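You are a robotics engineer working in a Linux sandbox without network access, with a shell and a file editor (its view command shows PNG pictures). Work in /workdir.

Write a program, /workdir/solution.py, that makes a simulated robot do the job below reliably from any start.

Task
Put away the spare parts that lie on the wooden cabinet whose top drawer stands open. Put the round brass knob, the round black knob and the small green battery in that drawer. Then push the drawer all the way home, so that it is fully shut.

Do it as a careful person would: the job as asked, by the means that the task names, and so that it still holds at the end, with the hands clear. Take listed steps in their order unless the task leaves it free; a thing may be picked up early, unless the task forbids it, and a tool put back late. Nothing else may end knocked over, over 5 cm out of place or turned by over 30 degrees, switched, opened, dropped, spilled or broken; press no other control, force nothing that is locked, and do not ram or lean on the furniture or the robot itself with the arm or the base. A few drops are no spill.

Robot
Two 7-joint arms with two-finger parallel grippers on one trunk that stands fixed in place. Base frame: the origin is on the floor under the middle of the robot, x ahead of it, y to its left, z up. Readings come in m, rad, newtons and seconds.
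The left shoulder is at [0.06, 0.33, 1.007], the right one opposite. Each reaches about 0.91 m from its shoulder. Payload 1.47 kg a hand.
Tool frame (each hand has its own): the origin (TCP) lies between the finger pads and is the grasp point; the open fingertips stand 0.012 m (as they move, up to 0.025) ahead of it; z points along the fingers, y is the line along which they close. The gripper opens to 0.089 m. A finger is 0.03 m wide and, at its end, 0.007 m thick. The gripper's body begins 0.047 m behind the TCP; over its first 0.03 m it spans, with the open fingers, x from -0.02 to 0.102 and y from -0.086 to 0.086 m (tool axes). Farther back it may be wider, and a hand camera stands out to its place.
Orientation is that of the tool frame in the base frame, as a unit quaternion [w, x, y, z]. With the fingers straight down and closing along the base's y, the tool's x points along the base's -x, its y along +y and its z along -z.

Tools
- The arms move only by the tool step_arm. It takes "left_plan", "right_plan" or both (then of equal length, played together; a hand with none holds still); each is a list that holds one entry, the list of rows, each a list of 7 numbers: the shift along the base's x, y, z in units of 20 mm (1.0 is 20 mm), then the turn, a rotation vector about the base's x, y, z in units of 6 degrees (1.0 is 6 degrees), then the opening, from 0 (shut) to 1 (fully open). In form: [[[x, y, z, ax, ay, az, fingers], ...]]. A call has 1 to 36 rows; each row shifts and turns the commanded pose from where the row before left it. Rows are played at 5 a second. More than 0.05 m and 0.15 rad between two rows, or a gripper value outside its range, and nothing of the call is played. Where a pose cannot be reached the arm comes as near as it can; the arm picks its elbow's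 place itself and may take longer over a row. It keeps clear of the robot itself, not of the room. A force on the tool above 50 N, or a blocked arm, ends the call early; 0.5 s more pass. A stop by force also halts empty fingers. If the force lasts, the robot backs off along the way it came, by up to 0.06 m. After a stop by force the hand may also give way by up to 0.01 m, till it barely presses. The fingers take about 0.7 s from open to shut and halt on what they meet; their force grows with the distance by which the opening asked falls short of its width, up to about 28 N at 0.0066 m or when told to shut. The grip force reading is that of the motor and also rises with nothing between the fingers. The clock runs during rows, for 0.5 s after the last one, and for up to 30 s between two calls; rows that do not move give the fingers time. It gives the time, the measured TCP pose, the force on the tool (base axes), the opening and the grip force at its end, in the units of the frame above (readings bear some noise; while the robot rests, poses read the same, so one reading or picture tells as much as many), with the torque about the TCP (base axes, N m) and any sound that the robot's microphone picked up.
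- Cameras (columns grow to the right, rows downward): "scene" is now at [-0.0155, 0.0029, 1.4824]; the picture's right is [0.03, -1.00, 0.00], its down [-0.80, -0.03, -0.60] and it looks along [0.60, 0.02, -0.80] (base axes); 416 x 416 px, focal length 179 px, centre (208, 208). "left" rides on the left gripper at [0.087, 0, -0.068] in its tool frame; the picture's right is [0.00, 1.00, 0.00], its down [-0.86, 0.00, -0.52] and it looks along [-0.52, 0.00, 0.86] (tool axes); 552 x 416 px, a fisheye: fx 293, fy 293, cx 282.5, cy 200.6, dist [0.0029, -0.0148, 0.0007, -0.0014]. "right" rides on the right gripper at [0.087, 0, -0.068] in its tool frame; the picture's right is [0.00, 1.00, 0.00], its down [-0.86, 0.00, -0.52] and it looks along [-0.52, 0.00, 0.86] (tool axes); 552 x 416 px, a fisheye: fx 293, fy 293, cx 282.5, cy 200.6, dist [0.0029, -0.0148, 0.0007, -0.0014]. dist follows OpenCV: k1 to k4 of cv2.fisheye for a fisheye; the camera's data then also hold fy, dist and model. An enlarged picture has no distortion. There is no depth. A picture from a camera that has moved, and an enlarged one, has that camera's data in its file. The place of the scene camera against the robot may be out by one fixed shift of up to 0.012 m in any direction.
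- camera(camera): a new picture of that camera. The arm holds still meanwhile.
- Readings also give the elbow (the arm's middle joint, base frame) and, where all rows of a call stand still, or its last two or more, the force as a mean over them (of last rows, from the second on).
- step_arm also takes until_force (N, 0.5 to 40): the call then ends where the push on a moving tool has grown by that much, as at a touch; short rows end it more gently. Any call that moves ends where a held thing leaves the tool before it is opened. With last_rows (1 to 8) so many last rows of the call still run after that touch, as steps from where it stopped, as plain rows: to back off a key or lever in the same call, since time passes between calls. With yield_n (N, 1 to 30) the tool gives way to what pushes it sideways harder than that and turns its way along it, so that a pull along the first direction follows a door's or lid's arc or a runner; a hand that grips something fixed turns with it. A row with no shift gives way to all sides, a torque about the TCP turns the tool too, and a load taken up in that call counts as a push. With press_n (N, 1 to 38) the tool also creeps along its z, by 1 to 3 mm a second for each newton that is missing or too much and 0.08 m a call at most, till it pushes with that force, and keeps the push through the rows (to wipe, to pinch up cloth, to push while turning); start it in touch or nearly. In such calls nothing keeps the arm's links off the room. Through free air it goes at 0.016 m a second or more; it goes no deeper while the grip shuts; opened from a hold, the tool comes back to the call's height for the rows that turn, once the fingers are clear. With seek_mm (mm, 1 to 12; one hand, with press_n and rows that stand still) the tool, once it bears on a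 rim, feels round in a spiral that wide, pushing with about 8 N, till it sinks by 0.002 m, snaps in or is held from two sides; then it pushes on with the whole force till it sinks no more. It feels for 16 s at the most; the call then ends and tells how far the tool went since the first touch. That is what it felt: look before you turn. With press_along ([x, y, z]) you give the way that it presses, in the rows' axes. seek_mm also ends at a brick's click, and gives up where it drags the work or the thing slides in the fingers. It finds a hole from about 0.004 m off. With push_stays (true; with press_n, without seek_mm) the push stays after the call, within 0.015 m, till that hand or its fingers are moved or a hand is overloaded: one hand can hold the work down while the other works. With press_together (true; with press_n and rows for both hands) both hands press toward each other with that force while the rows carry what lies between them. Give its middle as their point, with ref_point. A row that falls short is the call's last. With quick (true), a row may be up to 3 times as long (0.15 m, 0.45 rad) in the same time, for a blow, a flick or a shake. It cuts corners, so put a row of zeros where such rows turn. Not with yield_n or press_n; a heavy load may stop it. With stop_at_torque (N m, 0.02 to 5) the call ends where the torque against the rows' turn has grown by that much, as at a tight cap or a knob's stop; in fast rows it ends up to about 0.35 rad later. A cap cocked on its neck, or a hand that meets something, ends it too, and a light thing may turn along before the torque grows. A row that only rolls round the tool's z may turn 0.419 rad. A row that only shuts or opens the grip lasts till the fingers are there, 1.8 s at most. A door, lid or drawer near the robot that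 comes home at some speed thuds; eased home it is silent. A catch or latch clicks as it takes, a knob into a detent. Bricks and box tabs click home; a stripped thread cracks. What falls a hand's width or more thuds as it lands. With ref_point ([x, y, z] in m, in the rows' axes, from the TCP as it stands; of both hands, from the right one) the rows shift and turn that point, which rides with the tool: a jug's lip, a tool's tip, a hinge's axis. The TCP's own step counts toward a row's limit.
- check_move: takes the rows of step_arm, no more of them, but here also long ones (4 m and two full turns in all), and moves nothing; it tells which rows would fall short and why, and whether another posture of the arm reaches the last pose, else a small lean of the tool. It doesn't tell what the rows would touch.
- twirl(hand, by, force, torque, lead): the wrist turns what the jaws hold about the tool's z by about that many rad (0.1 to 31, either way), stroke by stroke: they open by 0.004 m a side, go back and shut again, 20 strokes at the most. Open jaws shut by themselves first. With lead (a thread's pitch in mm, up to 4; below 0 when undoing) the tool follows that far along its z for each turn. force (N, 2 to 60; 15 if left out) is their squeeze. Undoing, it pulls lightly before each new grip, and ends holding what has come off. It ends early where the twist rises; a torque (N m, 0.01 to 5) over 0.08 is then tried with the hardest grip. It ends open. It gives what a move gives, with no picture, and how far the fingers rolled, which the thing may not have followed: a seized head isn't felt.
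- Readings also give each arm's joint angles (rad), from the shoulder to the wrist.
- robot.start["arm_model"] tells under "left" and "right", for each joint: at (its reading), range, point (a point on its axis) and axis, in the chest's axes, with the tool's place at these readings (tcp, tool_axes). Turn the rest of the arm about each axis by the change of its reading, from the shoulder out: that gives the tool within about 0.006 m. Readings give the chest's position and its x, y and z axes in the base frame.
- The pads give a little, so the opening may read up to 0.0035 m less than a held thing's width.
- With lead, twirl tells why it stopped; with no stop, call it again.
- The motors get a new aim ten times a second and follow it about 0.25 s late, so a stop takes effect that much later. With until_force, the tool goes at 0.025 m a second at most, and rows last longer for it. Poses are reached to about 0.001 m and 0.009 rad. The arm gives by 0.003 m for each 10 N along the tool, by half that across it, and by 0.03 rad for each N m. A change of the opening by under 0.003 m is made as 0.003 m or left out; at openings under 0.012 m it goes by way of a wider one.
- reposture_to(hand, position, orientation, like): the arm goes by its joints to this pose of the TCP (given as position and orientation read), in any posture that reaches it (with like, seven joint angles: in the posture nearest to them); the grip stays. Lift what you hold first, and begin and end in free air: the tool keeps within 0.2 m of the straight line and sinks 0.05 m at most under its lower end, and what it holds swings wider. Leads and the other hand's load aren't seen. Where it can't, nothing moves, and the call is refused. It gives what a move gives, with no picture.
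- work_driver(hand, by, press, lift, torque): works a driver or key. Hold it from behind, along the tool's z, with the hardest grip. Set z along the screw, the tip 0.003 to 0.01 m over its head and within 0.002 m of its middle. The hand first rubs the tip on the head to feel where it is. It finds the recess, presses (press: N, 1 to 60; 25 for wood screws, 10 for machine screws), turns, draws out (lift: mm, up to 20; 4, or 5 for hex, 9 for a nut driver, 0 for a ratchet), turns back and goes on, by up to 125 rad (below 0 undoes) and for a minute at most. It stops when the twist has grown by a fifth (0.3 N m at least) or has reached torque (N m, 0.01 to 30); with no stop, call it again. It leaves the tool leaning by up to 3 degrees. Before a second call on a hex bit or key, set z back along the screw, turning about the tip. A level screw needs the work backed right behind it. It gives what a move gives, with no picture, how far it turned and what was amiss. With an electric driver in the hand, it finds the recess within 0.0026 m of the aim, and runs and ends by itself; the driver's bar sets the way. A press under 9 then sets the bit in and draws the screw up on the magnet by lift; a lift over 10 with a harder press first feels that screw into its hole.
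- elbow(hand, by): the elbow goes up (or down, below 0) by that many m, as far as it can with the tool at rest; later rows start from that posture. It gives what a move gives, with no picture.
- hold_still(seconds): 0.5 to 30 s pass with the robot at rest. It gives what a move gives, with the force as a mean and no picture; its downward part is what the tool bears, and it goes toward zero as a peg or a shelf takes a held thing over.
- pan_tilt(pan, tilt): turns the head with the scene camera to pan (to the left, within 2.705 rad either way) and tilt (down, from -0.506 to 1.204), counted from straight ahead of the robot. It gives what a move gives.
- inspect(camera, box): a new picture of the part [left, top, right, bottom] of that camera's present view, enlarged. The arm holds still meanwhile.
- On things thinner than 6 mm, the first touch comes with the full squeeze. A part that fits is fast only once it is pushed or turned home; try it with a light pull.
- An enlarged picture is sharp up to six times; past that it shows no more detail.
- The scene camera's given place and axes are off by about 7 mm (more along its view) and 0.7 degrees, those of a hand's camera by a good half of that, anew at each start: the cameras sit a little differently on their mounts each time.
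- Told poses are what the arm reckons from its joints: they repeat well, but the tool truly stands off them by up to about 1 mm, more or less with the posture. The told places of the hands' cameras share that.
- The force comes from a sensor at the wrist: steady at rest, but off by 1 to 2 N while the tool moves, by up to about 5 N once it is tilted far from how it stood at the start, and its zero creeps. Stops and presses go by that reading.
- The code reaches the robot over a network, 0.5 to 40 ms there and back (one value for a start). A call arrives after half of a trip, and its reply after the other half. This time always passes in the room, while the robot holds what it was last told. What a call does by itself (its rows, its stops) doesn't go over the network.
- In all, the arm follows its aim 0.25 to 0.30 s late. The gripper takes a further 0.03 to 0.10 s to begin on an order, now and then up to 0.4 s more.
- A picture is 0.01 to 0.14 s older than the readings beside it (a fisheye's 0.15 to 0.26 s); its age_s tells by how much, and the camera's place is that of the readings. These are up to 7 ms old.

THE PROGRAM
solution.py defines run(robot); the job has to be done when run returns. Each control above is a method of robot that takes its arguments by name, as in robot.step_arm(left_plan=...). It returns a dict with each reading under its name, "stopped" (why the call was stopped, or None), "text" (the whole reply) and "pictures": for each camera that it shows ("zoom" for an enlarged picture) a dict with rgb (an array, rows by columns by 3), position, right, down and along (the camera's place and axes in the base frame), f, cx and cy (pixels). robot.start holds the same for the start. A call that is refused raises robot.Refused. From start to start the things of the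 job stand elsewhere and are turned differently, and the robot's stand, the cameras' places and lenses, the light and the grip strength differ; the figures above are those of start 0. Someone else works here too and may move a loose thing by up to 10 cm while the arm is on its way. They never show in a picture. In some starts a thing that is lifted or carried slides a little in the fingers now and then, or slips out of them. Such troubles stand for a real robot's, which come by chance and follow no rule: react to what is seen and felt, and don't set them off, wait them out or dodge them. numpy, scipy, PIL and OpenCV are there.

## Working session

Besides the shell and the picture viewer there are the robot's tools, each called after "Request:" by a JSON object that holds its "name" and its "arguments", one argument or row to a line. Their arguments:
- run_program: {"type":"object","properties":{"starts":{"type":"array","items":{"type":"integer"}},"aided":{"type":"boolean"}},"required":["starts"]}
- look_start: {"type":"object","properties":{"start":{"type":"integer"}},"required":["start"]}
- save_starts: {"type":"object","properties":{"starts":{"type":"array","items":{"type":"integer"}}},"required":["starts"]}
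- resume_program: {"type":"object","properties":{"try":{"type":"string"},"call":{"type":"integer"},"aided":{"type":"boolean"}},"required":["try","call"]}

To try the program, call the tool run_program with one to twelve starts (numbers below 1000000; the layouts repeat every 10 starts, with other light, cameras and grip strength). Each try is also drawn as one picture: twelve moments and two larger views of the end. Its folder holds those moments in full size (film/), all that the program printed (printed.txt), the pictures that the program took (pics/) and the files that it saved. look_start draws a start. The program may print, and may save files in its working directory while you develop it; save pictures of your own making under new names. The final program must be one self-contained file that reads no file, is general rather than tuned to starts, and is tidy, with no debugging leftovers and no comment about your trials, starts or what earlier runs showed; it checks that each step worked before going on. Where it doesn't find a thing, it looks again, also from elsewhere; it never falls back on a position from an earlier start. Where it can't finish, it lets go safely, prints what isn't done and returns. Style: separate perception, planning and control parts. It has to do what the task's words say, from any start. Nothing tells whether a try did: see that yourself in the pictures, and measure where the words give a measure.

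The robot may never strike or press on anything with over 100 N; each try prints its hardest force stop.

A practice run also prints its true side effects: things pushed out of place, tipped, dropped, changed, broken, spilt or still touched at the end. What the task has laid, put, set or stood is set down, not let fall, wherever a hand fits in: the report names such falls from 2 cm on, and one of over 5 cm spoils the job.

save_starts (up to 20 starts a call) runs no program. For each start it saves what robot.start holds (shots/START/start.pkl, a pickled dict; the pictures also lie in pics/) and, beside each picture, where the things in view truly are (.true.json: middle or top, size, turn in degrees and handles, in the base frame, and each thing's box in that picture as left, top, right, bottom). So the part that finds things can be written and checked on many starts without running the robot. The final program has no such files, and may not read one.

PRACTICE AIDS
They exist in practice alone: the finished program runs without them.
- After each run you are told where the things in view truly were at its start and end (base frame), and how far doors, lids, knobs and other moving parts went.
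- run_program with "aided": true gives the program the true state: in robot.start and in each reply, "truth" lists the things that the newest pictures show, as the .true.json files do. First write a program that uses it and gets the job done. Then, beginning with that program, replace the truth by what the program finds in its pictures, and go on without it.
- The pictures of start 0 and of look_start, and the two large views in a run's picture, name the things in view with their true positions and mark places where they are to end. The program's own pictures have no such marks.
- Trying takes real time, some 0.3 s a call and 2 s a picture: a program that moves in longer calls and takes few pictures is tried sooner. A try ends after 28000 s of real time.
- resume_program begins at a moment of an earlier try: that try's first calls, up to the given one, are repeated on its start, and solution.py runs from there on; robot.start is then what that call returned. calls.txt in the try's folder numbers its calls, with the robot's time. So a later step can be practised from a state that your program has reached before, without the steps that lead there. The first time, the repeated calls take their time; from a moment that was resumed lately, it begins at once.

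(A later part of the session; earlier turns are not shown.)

```bash
cd /workdir && cat src/d_control.py src/e_job.py
```

```text
# =============================================================================
# Control
# =============================================================================

ROW_TIME, MAX_ROWS = 0.2, 36
SHIFT_UNIT, TURN_UNIT = 0.02, np.radians(6)
TURN_PER_ROW = 0.13
REST_JOINTS = [-0.68, -0.42, 0.0, 2.0, 0.0, 1.55, 0.0]  # each joint near the middle of its range
LIGHT_TOUCH = 4.0


class Setback(Exception):
    """A step hasn't worked; it may be tried again once the hand is clear."""


class Blocked(Setback):
    """The arm didn't get where it was sent."""


def require(condition, complaint):
    if not condition:
        raise Setback(complaint)


class Rig:
    """The robot with its newest readings. One arm works at a time; the other rests aside."""

    def __init__(self, robot):
        self.robot = robot
        self.readings = dict(robot.start)
        self.reply = {}
        self.arms = {side: Arm(self, side) for side in SHOULDERS}
        self.active = self.arms["right"]

    def call(self, name, **arguments):
        self.reply = getattr(self.robot, name)(**arguments)
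        self.readings.update(self.reply)
        return self.reply

    def take(self, side):
        for arm in self.arms.values():
            if arm.side != side:
                arm.rest()
        self.active = self.arms[side]
        return self.active

    def rest_arms(self):
        for arm in self.arms.values():
            arm.rest()

    def turn_head(self, pan, tilt):
        self.call("pan_tilt", pan=pan, tilt=tilt)
        self.call("hold_still", seconds=0.5)

    def head_view(self):
        return View(self.call("camera", camera="scene")["pictures"]["scene"])

    def enlarged_head_view(self, box):
        return View(self.call("inspect", camera="scene", box=box)["pictures"]["zoom"])

    def heard(self, sound):
        return sound in str(self.reply.get("heard", ""))


class Arm:
    def __init__(self, rig, side):
        self.rig, self.side = rig, side
        self.asked_opening = FULL_OPENING
        self.resting = False
        self.mount_shifts = []

    @property
    def state(self):
        position, (w, x, y, z), opening = (
            self.rig.readings[f"{self.side}_{name}"] for name in ("position", "orientation", "width")
        )
        return HandState(np.array(position), Rotation.from_quat([x, y, z, w]).as_matrix(), opening)

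    @property
    def pose(self):
        position, axes, _ = self.state
        return Pose(position, np.arctan2(axes[0, 1], -axes[1, 1]), np.arctan2(axes[2, 0], -axes[2, 2]))

    @property
    def holding(self):
        return self.asked_opening == 0 and self.state.opening > 0.005

    def _row(self, shift=np.zeros(3), turn=np.zeros(3)):
        row = [*shift / SHIFT_UNIT, *turn / TURN_UNIT, min(self.asked_opening / FULL_OPENING, 1)]
        return [float(x) for x in row]

    def _rows(self, poses, steps):
        """Rows that lead from the present pose through `poses`, in so many steps to each."""
        rows, start, last = [], self.pose, self.state
        for end in poses:
            for step in range(1, steps + 1):
                pose = start.towards(end, step / steps)
                turn = Rotation.from_matrix(pose.axes @ last.axes.T).as_rotvec()
                rows.append(self._row(pose.position - last.position, turn))
                last = pose
            start = end
        return rows

    def _send(self, name, rows, **options):
        return self.rig.call(name, **{f"{self.side}_plan": [rows]}, **options)

    def can_follow(self, *poses):
        return "fall short" not in self._send("check_move", self._rows(poses, MAX_ROWS // len(poses)))["text"]

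    def move(self, pose, speed=0.15, guard=None):
        """Move straight; with `guard`, only till a push of so many newtons. Tells why it stopped short."""
        start = self.pose
        turn = np.hypot(pose.yaw - start.yaw, pose.tilt - start.tilt)
        steps = np.ceil(max(distance(start, pose) / (speed * ROW_TIME), turn / TURN_PER_ROW, 1))
        options = {} if guard is None else {"until_force": guard}
        self.resting = False
        return self._send("step_arm", self._rows([pose], min(int(steps), MAX_ROWS)), **options)["stopped"]

    def feel(self, pose, force=LIGHT_TOUCH, speed=0.02):
        """Move slowly, till the hand is there or meets something. Tells whether it met something."""
        return bool(self.move(pose, speed, force))

    def travel(self, pose, opening=None):
        """Move through free air."""
        if opening is not None:
            self.asked_opening = opening
        if self.move(pose) or distance(self.pose, pose) > 0.02:
            raise Blocked(f"the {self.side} hand didn't get where it was sent")

    def carry(self, pose, guard=None):
        """Move with a part in the hand, and go on where that only shifted in the fingers."""
        for _ in range(4):
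            stopped = self.move(pose, 0.1 if guard is None else 0.02, guard)
            require(self.holding, "it slipped out of the fingers")
            if "left the tool" not in (stopped or ""):
                break
        if guard is None and distance(self.pose, pose) > 0.006:
            raise Blocked(f"the {self.side} hand didn't get where it was sent")

    def grip(self, opening):
        self.asked_opening = opening
        self._send("step_arm", [self._row()])

    def release(self):
        self.grip(min(max(self.state.opening, 0.032) + 0.01, FULL_OPENING))

    def rest(self):
        if self.resting:
            return
        retreat, rest = retreat_pose(self.side, self.pose), rest_pose(self.side)
        if self.pose.position[2] < retreat.position[2]:
            self.move(retreat)
        x, y, z, w = Rotation.from_matrix(rest.axes).as_quat().tolist()
        goal = {"position": rest.position.tolist(), "orientation": [w, x, y, z], "like": REST_JOINTS}
        try:
            self.rig.call("reposture_to", hand=self.side, **goal)
        except self.rig.robot.Refused:
            self.move(rest)
        if distance(self.pose, rest) > 0.05:
            raise Blocked(f"the {self.side} arm didn't get out of the way")
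        self.resting = True

    def look(self):
        """A picture of the hand's camera; the open fingertips in it tell where that camera sits."""
        self.rig.call("hold_still", seconds=0.5)
        picture = self.rig.call("camera", camera=self.side)["pictures"][self.side]
        if self.state.opening > 0.05:
            shift = mount_shift_from_fingertips(View(picture, self.state))
            if shift is not None:
                self.mount_shifts.append(shift)
        return View(picture, self.state, np.median(self.mount_shifts, axis=0) if self.mount_shifts else None)

    def look_from(self, pose):
        self.travel(pose, FULL_OPENING)
        return self.look()


# =============================================================================
# The job
# =============================================================================

HEAD_POSES = ((0.0, 0.8), (0.35, 0.8), (-0.35, 0.8), (0.0, 0.6))
TRIES_PER_PART = 10


class Job:
    def __init__(self, robot):
        self.rig = Rig(robot)
        self.cabinet = None
        self.cabinet_from_head = None  # as the head's camera sees it, with that camera's errors
        self.places = {}  # where parts were last seen on the top
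        self.stored = {}  # where parts lie in the drawer
        self.tries = Counter()
        self.failed_grasps = {part: [] for part in PARTS}
        self.complaints = {}
        self.calibrated = set()
        self.shut = False

    def run(self):
        self.persist(self.locate_cabinet, HEAD_POSES)
        self.persist(self.widen_drawer, (0.0, 0.006, -0.006))
        for _ in range(2):  # the second round checks that nothing is left on the top
            self.survey()
            self.put_parts_away()
        self.persist(self.shut_drawer, (20.0, 36.0, 36.0))

    def undone(self):
        lines = [
            f"the {part.name} isn't known to be in the drawer ({self.complaints.get(part, 'not got to')})"
            for part in PARTS
            if part not in self.stored
        ]
        return lines if self.shut else [*lines, "the drawer isn't known to be shut"]

    # ---- Recovering ---------------------------------------------------------

    def persist(self, step, variants):
        """Try the step with one variant after another, till it works."""
        for variant in variants[:-1]:
            try:
                return step(variant)
            except Setback as setback:
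                self.recover(setback)
        return step(variants[-1])

    def recover(self, setback):
        self.withdraw()
        if isinstance(setback, Blocked):
            self.rig.active.rest()

    def withdraw(self):
        """Set down what the hand holds on whatever is under it, and lift the hand clear."""
        arm = self.rig.active
        if self.cabinet is None:
            return
        if arm.holding:
            arm.feel(arm.pose.at_height(self.cabinet.height - DRAWER_DEPTH))
            arm.release()
        for force in (6.0, 15.0):
            if arm.pose.position[2] < self.cabinet.height + CLEAR_HEIGHT - 0.01:
                arm.feel(arm.pose.at_height(self.cabinet.height + CLEAR_HEIGHT), force, speed=0.025)

    def use(self, side):
        """Take that arm; the first time, show its camera the fingertips against bare wood."""
        arm = self.rig.take(side)
        if side not in self.calibrated:
            self.calibrated.add(side)
            for spot in search_spots(self.cabinet)[:3]:
                if not arm.mount_shifts:
                    arm.look_from(look_down_pose(side, self.cabinet, spot))
        return arm

    # ---- The cabinet --------------------------------------------------------

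    def locate_cabinet(self, head_pose):
        self.rig.rest_arms()
        self.rig.turn_head(*head_pose)
        rough = spot_cabinet(self.rig.head_view())
        require(rough is not None, "no open drawer is in sight")
        self.cabinet = self.cabinet_from_head = rough
        arm = self.use(nearer_side(rough.handle))
        views = [arm.look_from(drawer_look_pose(rough, v)) for v in (0.02, -rough.gap - 0.03)]
        self.refine_cabinet(views, rough.height)
        self.refine_cabinet(views, self.feel_height(arm, top_surface(views[0], self.cabinet).clutter()))

    def refine_cabinet(self, views, height):
        guess = replace(self.cabinet, origin=self.cabinet.point(0, 0, height - self.cabinet.height))
        cabinet = measure_cabinet(*views, guess)
        require(cabinet is not None, "the drawer's edges and handle don't show")
        self.cabinet = cabinet

    def feel_height(self, arm, clutter):
        """Touch the top; a height other than the expected one has to be felt twice."""
        heights = [self.cabinet.height]
        for pose in touch_poses(arm.side, self.cabinet, clutter)[:3]:
            arm.travel(pose, opening=0.0)
            touched = arm.feel(pose.at_height(self.cabinet.height - 0.03), force=3.0, speed=0.015)
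            height = arm.pose.position[2] - fingertip_reach(0.0)
            arm.travel(pose)
            if touched and any(abs(height - other) < 0.004 for other in heights):
                return height
            heights.append(height)
        raise Setback("the cabinet's top wasn't felt")

    def widen_drawer(self, aim_off):
        """Pull the drawer out till the hand fits in to set things down."""
        arm = self.use(nearer_side(self.cabinet.handle))
        pull, inward = extra_pull(self.cabinet), self.cabinet.axes[1]
        if pull > 0.004:
            grip = handle_pose(arm.side, self.cabinet).shifted(aim_off * inward)
            arm.travel(grip.at_height(self.cabinet.height + 0.045), opening=0.03)
            require(not arm.feel(grip), "the fingers met something on the way to the handle")
            arm.grip(0.0)
            require(arm.holding, "the fingers missed the handle")
            arm.feel(grip.shifted(-(pull + aim_off) * inward), force=36.0)
            arm.grip(0.03)
            bar_v = self.cabinet.local(arm.pose.position)[1]
            self.cabinet = replace(self.cabinet, gap=-bar_v - self.cabinet.handle_offset)
            self.withdraw()
            self.measure_opening(arm)
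        require(self.cabinet.gap > NEEDED_GAP, "the drawer doesn't open far enough for the hand")

    def measure_opening(self, arm):
        view = arm.look_from(drawer_look_pose(self.cabinet, -self.cabinet.gap - 0.015))
        gap = measure_gap(view, self.cabinet)
        if gap is not None:
            self.cabinet = replace(self.cabinet, gap=gap)

    def take_stock(self, share=0.5):
        """Look into the drawer from that share of the way to its front, and note the parts in it."""
        arm = self.rig.active
        spot = self.cabinet.point(0, -share * self.cabinet.gap)
        view = arm.look_from(look_down_pose(arm.side, self.cabinet, spot, height=0.24))
        surface = drawer_surface(view, self.cabinet)
        for part in PARTS:
            sighting = None if part in self.places else surface.find(part)
            if sighting is not None:
                self.stored[part] = sighting.position

    def shut_drawer(self, force):
        """Push on the handle with shut fingers; without a catch's click, press it home firmly."""
        arm = self.use(nearer_side(self.cabinet.handle))
        self.measure_opening(arm)
        inward = self.cabinet.axes[1]
        start = handle_pose(arm.side, self.cabinet).shifted(-0.035 * inward - 0.003 * UP)
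        beyond_home = start.shifted((self.cabinet.gap + 0.035) * inward)
        arm.travel(start.at_height(self.cabinet.height + CLEAR_HEIGHT), opening=0.0)
        require(not arm.feel(start, speed=0.025), "the fingers met something in front of the drawer")
        arm.feel(beyond_home, force, speed=0.025 if force < 30 else 0.005)
        if not self.rig.heard("click"):
            arm.feel(beyond_home, 36.0, speed=0.005)
        left_open = (beyond_home.position - arm.pose.position) @ inward - 0.019
        self.cabinet = replace(self.cabinet, gap=max(left_open, 0.0))
        arm.travel(arm.pose.shifted(-0.03 * inward))
        arm.travel(arm.pose.at_height(self.cabinet.height + CLEAR_HEIGHT))
        view = arm.look_from(drawer_look_pose(self.cabinet, -0.003, height=0.21))
        require(measure_slit(view, self.cabinet) < 0.0052 and left_open < 0.01, "the drawer stays ajar")
        self.shut = True

    # ---- The parts ----------------------------------------------------------

    def survey(self):
        """Look over the top from the head, and note the parts that lie there."""
        self.rig.rest_arms()
        box = box_round_top(self.rig.head_view(), self.cabinet_from_head)
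        surface = top_surface(self.rig.enlarged_head_view(box), self.cabinet_from_head)
        for part in PARTS:
            sighting = surface.find(part)
            if sighting is not None:
                self.places[part] = sighting.position
                self.stored.pop(part, None)

    def put_parts_away(self):
        """Store the parts nearest to the drawer first; one that gives trouble waits its turn."""

        def rank(part):
            depth = self.cabinet.local(self.places[part])[1] if part in self.places else 0.0
            return self.tries[part] // 3, depth

        while waiting := [p for p in PARTS if p not in self.stored and self.tries[p] < TRIES_PER_PART]:
            part = min(waiting, key=rank)
            self.tries[part] += 1
            try:
                found = self.find_on_top(part)
                if found is not None:
                    self.pick_up(part, *found)
                    self.stow(part)
            except Setback as setback:
                self.complaints[part] = str(setback)
                self.recover(setback)

    def find_on_top(self, part):
        """The part's sighting and the clutter round it, or None if it turns out to be in the drawer."""
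        if part in self.places and (found := self.look_for(part, self.places.pop(part))):
            return found
        for share in (0.5, 0.9):
            self.take_stock(share)
            if part in self.stored:
                return None
        self.survey()
        spots = [self.places.pop(part)] if part in self.places else []
        for spot in spots + search_spots(self.cabinet):
            if found := self.look_for(part, spot):
                return found
        self.tries[part] += TRIES_PER_PART // 2
        raise Setback("it is nowhere to be seen")

    def look_for(self, part, spot):
        """Look down on the spot, and again from above the part if that lies off to a side."""
        for _ in range(3):
            arm = self.use(nearer_side(spot))
            surface = top_surface(arm.look_from(look_down_pose(arm.side, self.cabinet, spot)), self.cabinet)
            sighting = surface.find(part)
            if sighting is None:
                return None
            off_centre = np.linalg.norm((sighting.position - spot)[:2]) > 0.06
            spot = self.places[part] = sighting.position
            if not off_centre:
                break
        return sighting, surface.clutter(without=sighting)

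    def choose_grasp(self, part, sighting, clutter):
        grasps = plan_grasps(sighting, clutter, self.cabinet, self.rig.active.side, self.failed_grasps[part])
        require(grasps, "it lies out of reach")
        if grasps[0].side != self.rig.active.side:
            self.withdraw()
        arm = self.use(grasps[0].side)
        for grasp in [grasp for grasp in grasps if grasp.side == arm.side][:10]:
            if arm.can_follow(grasp.hover, grasp.pose, grasp.lifted):
                return grasp
            self.failed_grasps[part].append(grasp)
        raise Blocked("the arm can't take up a grasp on it")

    def hover_over(self, part, sighting, clutter):
        """Bring the open hand over the part, till two looks in a row agree on how it lies."""
        for _ in range(5):
            grasp = self.choose_grasp(part, sighting, clutter)
            arm = self.rig.active
            arm.travel(grasp.hover, grasp.opening)
            seen = top_surface(arm.look(), self.cabinet).find(part)
            require(seen is not None, "it has gone from under the hand")
            self.places[part] = seen.position
            if has_stayed(sighting, seen):
                return corrected(grasp, sighting, seen), seen
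            require(distance(sighting, seen) < 0.025, "it has moved")
            sighting = seen
        raise Setback("it doesn't lie still")

    def pick_up(self, part, sighting, clutter):
        grasp, sighting = self.hover_over(part, sighting, clutter)
        arm, failed = self.rig.active, self.failed_grasps[part]
        arm.feel(grasp.pose)
        if distance(arm.pose, grasp.pose) > 0.004:
            failed.append(grasp)
            raise Setback("the fingers met something on the way down")
        require(top_surface(arm.look(), self.cabinet).still_shows(part, sighting), "it has moved")
        arm.grip(0.0)
        askew = arm.state.opening > grasp.width + 0.003 and len(failed) < 2
        if askew or not arm.holding:
            failed.append(grasp)
            arm.grip(grasp.opening)
            raise Setback("the fingers didn't get a good hold")

    def stow(self, part):
        """Carry the held part to the drawer and set it down on the floor."""
        arm, origin = self.rig.active, self.rig.active.pose
        lifted = origin.shifted(LIFT * UP)
        routes = plan_routes(arm.side, self.cabinet, lifted, list(self.stored.values()))
        try:
            arm.carry(lifted)
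            landed = any(self.lower_along(route, aim) for route, aim in zip(routes, (0.0, -0.004, 0.004)))
            if not landed:
                arm.carry(lifted)
                arm.carry(origin, LIGHT_TOUCH)
        except Setback:
            del self.places[part]
            if self.cabinet.local(arm.pose.position)[1] > 0:
                self.places[part] = arm.pose.position
            raise
        arm.release()
        require(landed, "the hand didn't get down to the drawer's floor")
        del self.places[part]
        self.stored[part] = arm.pose.at_height(self.cabinet.height - DRAWER_DEPTH).position
        arm.feel(arm.pose.shifted(0.035 * UP), speed=0.025)
        arm.asked_opening = 0.04
        self.withdraw()
        self.take_stock()

    def lower_along(self, route, aim_off):
        """Whether the held part has come to rest on the floor; if not, the hand is back over the top."""
        arm = self.rig.active
        brink, above, entry, floor = (pose.shifted(aim_off * self.cabinet.axes[1]) for pose in route)
        for pose in (brink, above, entry):
            arm.carry(pose)
        arm.carry(floor, LIGHT_TOUCH)
        if distance(arm.pose, floor) < 0.062:
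            return True
        for pose in (above, brink):
            arm.carry(pose)
        return False


def run(robot):
    job = Job(robot)
    for step in (job.run, job.withdraw, job.rig.rest_arms):
        try:
            step()
        except (Setback, robot.Refused) as trouble:
            print(f"Had to stop: {trouble}.")
    for line in job.undone():
        print(f"Not done: {line}.")
    if not job.undone():
        print("The two knobs and the battery are in the drawer, and it is shut.")
```

```bash
cd /workdir && cat src/b_perception.py; cat dev/wrap.py; cat build.sh; ls runs runs/007* 
```

```text
# =============================================================================
# Perception
# =============================================================================


class HandState(NamedTuple):
    position: np.ndarray
    axes: np.ndarray
    opening: float


class View:
    """A picture with its camera's geometry.

    For a hand camera, `hand` tells where the fingers are, and `mount_shift`
    corrects the camera's place (in tool axes).
    """

    def __init__(self, picture, hand=None, mount_shift=None):
        self.picture = picture
        self.hand = hand
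        self.shape = picture["rgb"].shape[:2]
        self.axes = np.array([picture["right"], picture["down"], picture["along"]], float)
        self.position = np.array(picture["position"], float)
        if mount_shift is not None:
            self.position += hand.axes @ mount_shift
        self.centre = np.array([picture["cx"], picture["cy"]], float)
        self.focal = np.array([picture["f"], picture.get("fy", picture["f"])], float)
        self.fisheye = picture.get("model") == "fisheye"

    def _distortion(self, angle):
        return np.polyval([*self.picture["dist"][::-1], 1.0], angle**2)

    def project(self, points):
        seen = (points - self.position) @ self.axes.T
        if self.fisheye:
            radius = np.maximum(np.hypot(seen[..., 0], seen[..., 1]), 1e-9)
            angle = np.minimum(np.arctan2(radius, seen[..., 2]), 1.4)
            scale = angle * self._distortion(angle) / radius
        else:
            scale = 1 / np.maximum(seen[..., 2], 1e-3)
        return self.centre + self.focal * seen[..., :2] * scale[..., None]

    def rays(self, pixels):
        flat = (np.asarray(pixels, float) - self.centre) / self.focal
        radius = np.maximum(np.linalg.norm(flat, axis=-1, keepdims=True), 1e-9)
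        angle = radius if self.fisheye else np.arctan(radius)
        if self.fisheye:
            for _ in range(4):
                angle = radius / self._distortion(angle)
        return np.concatenate([flat / radius * np.sin(angle), np.cos(angle)], axis=-1) @ self.axes

    @cached_property
    def all_rays(self):
        return self.rays(np.stack(np.indices(self.shape)[::-1], axis=-1))

    def on_level(self, z, pixels=None):
        """Where the rays of these pixels (of all, by default) meet the height z."""
        rays = self.all_rays if pixels is None else self.rays(pixels)
        return self.position + rays * (z - self.position[2]) / np.minimum(rays[..., 2:], -1e-6)

    def pixels_per_metre(self, point):
        return self.focal[0] / np.linalg.norm(point - self.position)

    @cached_property
    def tones(self):
        """Log brightness, log red over green and log blue over green."""
        rgb = cv2.GaussianBlur(self.picture["rgb"].astype(np.float32), (0, 0), 0.8) + 4
        log = np.log(rgb)
        return np.dstack([np.log(rgb.mean(axis=2)), log[..., 0] - log[..., 1], log[..., 2] - log[..., 1]])

    @cached_property
    def clear(self):
        """The pixels that show the room, not the hand itself or the lens's dark rim."""
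        if self.hand is None:
            return np.ones(self.shape, bool)
        clear = (self.all_rays @ self.axes[2] > np.cos(0.97)).astype(np.uint8)
        for solid in hand_solids(self.hand.opening):
            outline = self.project(self.hand.position + solid @ self.hand.axes.T)
            cv2.fillConvexPoly(clear, cv2.convexHull(np.round(outline).astype(np.int32)), 0)
        return clear.astype(bool)

    def sample(self, image, points):
        """The image's values at a grid of points; NaN where these are out of sight."""
        pixels = self.project(points).astype(np.float32)
        source = np.where(self.clear, image, np.nan).astype(np.float32)
        return cv2.remap(source, pixels[..., 0], pixels[..., 1], cv2.INTER_LINEAR, borderValue=np.nan)


def hand_solids(opening):
    """Convex solids, in tool axes, that enclose what the hand's camera sees of the hand."""
    tip, pad = fingertip_reach(opening), opening / 2 - 0.002

    def slab(half_x, y_from, y_to, z):
        return [[x, y, z] for x in (-half_x, half_x) for y in np.linspace(y_from, y_to, 4)]

    end = slab(0.017, pad, pad + 0.012, tip + 0.002) + slab(0.019, pad, pad + 0.022, tip - 0.035)
    links = slab(0.017, pad, pad + 0.042, tip - 0.04) + slab(0.02, 0.005, 0.09, -0.055)
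    body = slab(0.024, -0.06, 0.06, -0.043) + slab(0.04, -0.06, 0.06, -0.09)
    fingers = [np.array(solid) * [1, side, 1] for solid in (end, links) for side in (-1, 1)]
    return [*fingers, np.array(body)]


def mount_shift_from_fingertips(view):
    """How far the hand camera sits from its told place, or None if the tips don't show clearly."""
    hand = view.hand
    half_span = hand.opening / 2 + 0.0035
    middle = np.array([0.0135, 0.0, fingertip_reach(hand.opening) - 0.001])
    pixels = []
    for side in (-1, 1):
        tip = hand.position + hand.axes @ (middle + [0, side * half_span, 0])
        column, row = np.round(view.project(tip)).astype(int)
        left, top = column - 32, row - 30
        box = view.tones[top : top + 62, left : left + 64, 0]
        dark = box < np.median(box[:8]) - 0.4
        first = int(np.argmax(dark.sum(axis=1) >= 7))
        rows, columns = np.nonzero(dark[first : first + 8])
        if first < 6 or dark[: first - 3].any() or len(rows) < 70 or np.ptp(columns) > 24:
            return None
        pixels.append([left + columns.mean(), top + first])
    rays = view.rays(pixels) @ hand.axes
    tips = rays * 2 * half_span / (rays[1, 1] - rays[0, 1])
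    shift = middle - tips.mean(axis=0) - (view.position - hand.position) @ hand.axes
    plausible = abs(pixels[0][1] - pixels[1][1]) <= 4 and np.linalg.norm(shift) < 0.018
    return shift if plausible else None


# ---- The cabinet ------------------------------------------------------------


def spot_cabinet(view):
    """Find the open drawer roughly: a dark slot between light wood, with brass in front."""
    cell = 0.005
    steps = np.arange(-0.7, 0.7, cell)
    u, v = np.meshgrid(steps, steps)
    blue = view.tones[..., 2]
    brass = np.clip((cv2.blur(blue, (11, 11)) - blue) / 0.2, 0, 1)

    def band(image, width, v_from, v_to):
        """For each cell, the mean over a band that lies so far ahead of it."""
        size = (round(width / cell), max(1, round((v_to - v_from) / cell)))
        return np.roll(cv2.blur(image, size), -round((v_from + v_to) / 2 / cell), axis=0)

    best_score, best = 0.45, None
    for yaw in np.radians(np.arange(-90, 91, 3)):
        frame = Cabinet(np.array([0.55, 0.0, NOMINAL_HEIGHT]), yaw, 0.0)
        grid = frame.point(u, v)
        light = view.sample(view.tones[..., 0], grid)
        barred = np.isnan(light) | (grid[..., 0] < BASE_PLATE_EDGE - 0.03) | (np.abs(v) > 0.68)
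        barred, light = barred.astype(np.float32), np.nan_to_num(light)
        shine = np.nan_to_num(view.sample(brass, frame.point(u, v, -HANDLE_DROP)))
        top = band(light, 0.44, 0.0, 0.04)
        unevenness = np.sqrt(np.abs(band(light**2, 0.44, 0.02, 0.25) - band(light, 0.44, 0.02, 0.25) ** 2))
        for gap in np.arange(0.08, 0.25, 0.01):
            slot = band(light, 0.44, -gap, -0.01)
            front = band(light, 0.44, -gap - 0.02, -gap)
            handle = band(shine, HANDLE_LENGTH, -gap - 0.07, -gap - 0.045)
            contrast = np.minimum(np.minimum(top, front) - slot - np.abs(top - front) / 2, 1.2)
            score = contrast * np.minimum(0.3 + 3 * handle, 1.5) - unevenness
            score[band(barred, 0.44, -gap - 0.03, 0.1) > 0.002] = 0
            at = np.unravel_index(np.argmax(score), score.shape)
            if score[at] > best_score:
                best_score, best = score[at], Cabinet(frame.point(u[at], v[at]), yaw, gap)
    return best


def trace_edge(view, cabinet, near_v, sign):
    """Fit v = offset + slope * u to the edge where brightness rises (+1) or falls (-1) along v."""
    us, vs = np.arange(-0.2, 0.2, 0.002), near_v + np.arange(-0.05, 0.05, 0.0005)
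    light = view.sample(view.tones[..., 0], cabinet.point(*np.meshgrid(us, vs)))
    rise = np.nan_to_num(sign * (light[8:] - light[:-8]))
    sharp = rise.max(axis=0) > 0.25
    if sharp.sum() < 50:
        return None
    us, vs = us[sharp], vs[4:-4][rise.argmax(axis=0)][sharp]
    half = len(us) // 2
    slopes = (vs[half : 2 * half] - vs[:half]) / (us[half : 2 * half] - us[:half])
    misses = np.abs(vs - vs[:half, None] - slopes[:, None] * (us - us[:half, None]))
    on_line = misses[np.argmax((misses < 0.0015).sum(axis=1))] < 0.0015
    if on_line.sum() < 50:
        return None
    slope, offset = np.polyfit(us[on_line], vs[on_line], 1)
    return offset, slope


def trace_handle(view, cabinet):
    """The middle (u, v) of the handle's bar, or None."""
    cell = 0.001
    us = np.arange(-0.16, 0.16, cell)
    vs = cabinet.local(cabinet.handle)[1] + np.arange(-0.06, 0.06, cell)
    blue = view.sample(view.tones[..., 2], cabinet.point(*np.meshgrid(us, vs), -HANDLE_DROP))
    brass = (blue < top_surface(view, cabinet).reference[2] - 0.3).astype(np.uint8)
    brass = cv2.morphologyEx(brass, cv2.MORPH_CLOSE, np.ones((5, 5), np.uint8))
    count, labels, stats, _ = cv2.connectedComponentsWithStats(brass)
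    fitting = [k for k in range(1, count) if abs(stats[k, 2] * cell / HANDLE_LENGTH - 1) < 0.2]
    if not fitting:
        return None
    label = max(fitting, key=lambda k: stats[k, 4])
    left, length = stats[label, 0], stats[label, 2]
    bar_rows = np.nonzero(labels[:, left + length // 4 : left + 3 * length // 4] == label)[0]
    return us[left] + (length - 1) * cell / 2, vs[0] + np.median(bar_rows) * cell


def measure_cabinet(edge_view, front_view, rough):
    """Refine the cabinet from views over the top's edge and over the drawer's front."""
    edge = trace_edge(edge_view, rough, 0.0, +1)
    if edge is None:
        return None
    cabinet = Cabinet(rough.point(0, edge[0]), rough.yaw + np.arctan(edge[1]), rough.gap)
    gap = measure_gap(front_view, cabinet)
    bar = None if gap is None else trace_handle(front_view, replace(cabinet, gap=gap))
    if bar is None or not 0.03 < -bar[1] - gap < 0.09:
        return None
    return Cabinet(cabinet.point(bar[0], 0), cabinet.yaw, gap, -bar[1] - gap)


def measure_gap(view, cabinet):
    """How far the drawer stands open, from a view over its front; None if that doesn't show."""
    front = trace_edge(view, cabinet, -cabinet.gap, -1)
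    return None if front is None or abs(front[1]) > 0.04 else -front[0]


def measure_slit(view, cabinet):
    """The width of the dark slit behind a drawer's front that is home or nearly so."""
    cell = 0.0005
    grid = cabinet.point(*np.meshgrid(np.arange(-0.06, 0.06, 0.002), np.arange(-0.014, 0.008, cell)))
    light = np.median(view.sample(view.tones[..., 0], grid), axis=1)
    return cell * np.sum(~(light > top_surface(view, cabinet).reference[0] - 0.35))


# ---- The parts --------------------------------------------------------------


class Surface:
    """What a view shows of a level wooden surface, with colours measured against that wood.

    `region` holds the pixels that show the surface, `fringe` those beside it into
    which a part may jut.
    """

    def __init__(self, view, height, region, fringe=False, shaded=False):
        self.view, self.height, self.shaded = view, height, shaded
        self.region = region & view.clear
        self.searched = (region | fringe) & view.clear
        wood = view.tones[self.region] if self.region.sum() > 500 else view.tones[view.clear]
        self.reference = np.median(wood, axis=0)

    @cached_property
    def colours(self):
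        light, red, blue = np.moveaxis(self.view.tones - self.reference, -1, 0)
        green, brass, other = red < -0.22, (blue < -0.25) & (red > -0.15) & (red < 0.35), red > 0.35
        # Shadows on wood are dark but warm; a black thing is cool, also where it shines.
        warmth = 3 * (red - blue)
        if self.shaded:
            dark = cv2.GaussianBlur(warmth + light, (0, 0), 1.5) < -0.7
        else:
            dark = warmth - np.abs(light) < -0.75
        coloured = cv2.erode((green | brass | other).astype(np.uint8), np.ones((3, 3)))
        black = dark & (cv2.dilate(coloured, np.ones((7, 7))) == 0)
        masks = {"green": green, "brass": brass, "black": black, "other": other}
        return {name: mask & self.searched for name, mask in masks.items()}

    def clutter(self, without=None):
        """Points on everything that lies here, but for the thing sighted as `without`."""
        mask = np.any(list(self.colours.values()), axis=0) & self.region
        if without is not None:
            mask &= ~self._silhouette(without, grown_by=0.006)
        mask = cv2.morphologyEx(mask.astype(np.uint8), cv2.MORPH_OPEN, np.ones((3, 3)))
        points = self.view.on_level(self.height + 0.01, np.argwhere(mask)[:, ::-1])
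        return np.unique(np.round(points / 0.002), axis=0) * 0.002

    def still_shows(self, part, sighting):
        """Whether the part's colour fills the place where it was sighted."""
        place = self._silhouette(sighting) & self.searched
        return self.colours[part.colour][place].sum() >= 0.55 * place.sum()

    def find(self, part):
        """The best fit of the part's shape to a patch of its colour, or None."""
        mask = cv2.morphologyEx(self.colours[part.colour].astype(np.uint8), cv2.MORPH_CLOSE, np.ones((3, 3)))
        evidence = np.where(mask > 0, 1.0, np.where(self.searched, -1.0, 0.0)).astype(np.float32)
        _, labels, stats, centres = cv2.connectedComponentsWithStats(mask)
        fits = []
        for label in 1 + np.argsort(-stats[1:, 4])[:8]:
            point = self.view.on_level(self.height + 0.015, centres[label])
            area = stats[label, 4] / self.view.pixels_per_metre(point) ** 2
            if 1.5e-4 < area < 3.5e-3 and self.region[labels == label].mean() > 0.1:
                fits.append(self._fit(evidence, part, point - 0.015 * UP))
        best = max(fits, key=lambda fit: fit.quality, default=None)
        return best if best is not None and best.quality > 0.5 else None

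    def _outlines(self, sighting):
        turn = Rotation.from_rotvec(sighting.yaw * UP).as_matrix()
        return [self.view.project(sighting.position + piece @ turn.T) for piece in sighting.stance.pieces]

    def _silhouette(self, sighting, grown_by=0.0):
        mask = np.zeros(self.view.shape, np.uint8)
        for outline in self._outlines(sighting):
            cv2.fillConvexPoly(mask, cv2.convexHull(np.round(outline).astype(np.int32)), 1)
        size = 2 * round(grown_by * self.view.pixels_per_metre(sighting.position)) + 1
        return cv2.dilate(mask, cv2.getStructuringElement(cv2.MORPH_ELLIPSE, (size, size))) > 0

    def _fit(self, evidence, part, near):
        def best(guesses):
            return max((self._slide(evidence, guess) for guess in guesses), key=lambda fit: fit[0])

        scores, fits = [], []
        for stance in part.stances:
            yaws = np.arange(0, stance.period or 1e-3, np.radians(15))
            _, rough = best(Sighting(stance, near, yaw) for yaw in yaws)
            turns = np.radians(np.arange(-10, 11, 2)) if stance.period else [0.0]
            score, fit = best(rough._replace(yaw=rough.yaw + turn) for turn in turns)
            scores.append(score)
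            fits.append(fit)
        scores[0] *= 1.04  # in doubt, it rests in its usual way
        return fits[np.argmax(scores)]

    def _slide(self, evidence, guess):
        """Slide the guess's silhouette to where it covers the most evidence: (score, sighting)."""
        view, outlines = self.view, self._outlines(guess)
        middle = guess.position + guess.stance.grip_height * UP
        scale = view.pixels_per_metre(middle)
        play, rim = int(0.015 * scale) + 2, int(0.004 * scale) + 2
        corner = np.floor(np.vstack(outlines).min(axis=0)) - rim
        size = (np.ceil(np.vstack(outlines).max(axis=0)) + rim - corner).astype(int)
        shape = np.zeros(size[::-1] * 4, np.uint8)
        for outline in outlines:
            fine = np.round((outline - corner) * 4 + 1.5).astype(np.int32)
            cv2.fillConvexPoly(shape, cv2.convexHull(fine), 255)
        shape = cv2.resize(shape, tuple(size), interpolation=cv2.INTER_AREA).astype(np.float32) / 255
        to_window = np.float32([[1, 0, play - corner[0]], [0, 1, play - corner[1]]])
        window = cv2.warpAffine(evidence, to_window, tuple(size + 2 * play))
        _, score, _, (x, y) = cv2.minMaxLoc(cv2.matchTemplate(window, shape, cv2.TM_CCORR))
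        found = window[y : y + size[1], x : x + size[0]] > 0
        overlap = (shape * found).sum()
        quality = overlap / (shape.sum() + found.sum() - overlap)
        moved = view.on_level(middle[2], view.project(middle) + [x - play, y - play])
        return score, guess._replace(position=guess.position + moved - middle, quality=quality)


def top_surface(view, cabinet):
    margin = 0.012 if view.hand is None else 0.004
    u, v, _ = np.moveaxis(cabinet.local(view.on_level(cabinet.height)), -1, 0)
    across = (u > margin - CABINET_HALF_WIDTH) & (u < CABINET_HALF_WIDTH + NEIGHBOUR_STRIP)
    region = across & (v > margin) & (v < TOP_DEPTH - 0.015)
    over_drawer = (np.abs(u) < DRAWER_HALF_WIDTH) & (v > -0.03) & (v <= margin)
    return Surface(view, cabinet.height, region, fringe=over_drawer & (view.hand is not None))


def drawer_surface(view, cabinet):
    region = np.ones(view.shape, bool)
    for drop in (0.0, 0.03):
        u, v, _ = np.moveaxis(cabinet.local(view.on_level(cabinet.height - drop)), -1, 0)
        region &= (np.abs(u) < DRAWER_HALF_WIDTH - 0.005) & (v > 0.003 - cabinet.gap) & (v < -0.003)
    return Surface(view, cabinet.height - DRAWER_DEPTH, region, shaded=True)


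def box_round_top(view, cabinet):
    """The square [left, top, right, bottom] of the view that holds the cabinet's top."""
    corners = view.project(cabinet.point(*np.meshgrid([-0.33, 0.43], [-0.03, TOP_DEPTH]))).reshape(-1, 2)
    size = min(np.ptp(corners, axis=0).max(), *view.shape)
    middle = (corners.min(axis=0) + corners.max(axis=0)) / 2
    corner = np.clip(middle - size / 2, 0, np.array(view.shape[::-1]) - size)
    return [int(x) for x in (*corner, *(corner + size))]


def turn_between(before, after):
    period = before.stance.period
    return wrap(after.yaw - before.yaw, period) if period else 0.0


def has_stayed(before, after):
    """Whether two sightings show the part lying in the same way at the same place."""
    same_way = after.stance is before.stance and abs(turn_between(before, after)) < np.radians(12)
    return same_way and distance(before, after) < 0.006


# ---- DEV ONLY: tracing ----
import pickle, functools, time as _time
_LOG = []
def _t(*a):
    with open("trace.txt", "a") as f: print(*a, file=f)
def _fmt(x):
    if isinstance(x, Sighting): return f"S(st{[p.stances.index(x.stance) for p in PARTS if x.stance in p.stances][0]} {np.round(x.position,4).tolist()} yaw{np.degrees(x.yaw):.0f} q{x.quality:.2f})"
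    if isinstance(x, Pose): return f"P({np.round(x.position,4).tolist()} y{np.degrees(x.yaw):.0f} t{np.degrees(x.tilt):.0f})"
    if isinstance(x, Grasp): return f"G({x.side} {_fmt(x.pose)} w{x.width:.3f} o{x.opening:.3f})"
    if isinstance(x, Part): return x.name
    if isinstance(x, Cabinet): return f"C({np.round(x.origin,4).tolist()} yaw{np.degrees(x.yaw):.1f} gap{x.gap:.4f} h{x.handle_offset:.4f})"
    if isinstance(x, np.ndarray): return str(np.round(x,4).tolist()) if x.size<4 else f"arr{x.shape}"
    if isinstance(x, (tuple, list)): return "("+", ".join(map(_fmt,x))+")" if len(x)<5 else f"list{len(x)}"
    if isinstance(x, (float, np.floating)): return f"{x:.4f}"
    if isinstance(x, (str,int,bool,np.bool_,type(None),Exception)): return str(x)
    return "."
_STACK = []
def _wrap(f, enter=False):
    @functools.wraps(f)
    def g(*a, **k):
        if enter: _t(">", f.__name__, *map(_fmt, a[1:])); _STACK.append(f.__name__+" "+(a[1].name if len(a)>1 and isinstance(a[1],Part) else ""))
        try: r = f(*a, **k)
        finally:
            if enter: _STACK.pop()
        if not enter: _t("  =", f.__name__, *[s for s in map(_fmt, a) if s!="." and not s.startswith(("C(","arr"))], "->", _fmt(r))
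        return r
    return g
for _n in "spot_cabinet measure_cabinet measure_gap measure_slit mount_shift_from_fingertips extra_pull".split(): globals()[_n] = _wrap(globals()[_n])
for _n in ("find", "still_shows"): setattr(Surface, _n, _wrap(getattr(Surface, _n)))
for _n in ("choose_grasp", "feel_height"): setattr(Job, _n, _wrap(getattr(Job, _n)))
for _n in "recover locate_cabinet widen_drawer take_stock shut_drawer survey look_for hover_over pick_up stow".split(): setattr(Job, _n, _wrap(getattr(Job, _n), True))
_call = Rig.call
def _traced(self, name, **k):
    r = _call(self, name, **k); R = self.readings
    side = k.get("hand") or next((s for s in SHOULDERS if s+"_plan" in k), None)
    if name == "check_move": _t("   check", r["text"][:150])
    elif side:
        _t(f"   {R['clock']:.1f} {name[:5]} {side[0]} n{len(k.get(side+'_plan',[[]])[0])} g{k.get('until_force','')}", _fmt(self.arms[side].pose), "w", R[side+"_width"], "F", R[side+"_force"], "q", np.round(R[side+"_joint angles"],1).tolist(), (r["stopped"] or "")[:75], r.get("heard",""))
    elif name in ("camera", "inspect"):
        cam = k["camera"]; _t("   picture", len(_LOG), cam, *[f"{t['name'][:5]}{t['centre']}" for t in r.get("truth",[]) if t['name'] in ('cabinet knob','black knob','fresh battery')])
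        _LOG.append(dict(tag=(_STACK or [""])[-1], cam=cam, pic=r["pictures"]["zoom" if name=="inspect" else cam], truth={t["name"]: t for t in r.get("truth", [])}, cab=None if _JOB[0].cabinet is None else vars(_JOB[0].cabinet), read={a: b for a, b in R.items() if a.startswith(("left", "right"))}))
    return r
Rig.call = _traced
_JOB = []
_init = Job.__init__
def _init2(self, robot): _init(self, robot); _JOB[:] = [self]; _LOG.clear()
Job.__init__ = _init2
_run = run
def run(robot):
    try: _run(robot)
    finally: pickle.dump(_LOG, open("log.pkl", "wb"))
#!/bin/sh
cd /workdir
cat src/a_models.py src/b_perception.py src/c_planning.py src/d_control.py src/e_job.py > solution.py
[ "$1" = dev ] && cat dev/wrap.py >> solution.py
python3 -c "import solution" && wc -l solution.py
runs:
002_start7
003_start0
004_start3
005_start0
005_start3
006_start1
006_start2
006_start4
006_start5
006_start6
006_start7
006_start8
006_start9
007_start0
007_start3

runs/007_start0:
calls.txt
film
film.png
log.pkl
pics
printed.txt
solution.py
trace.txt

runs/007_start3:
calls.txt
film
film.png
log.pkl
pics
printed.txt
solution.py
trace.txt
```

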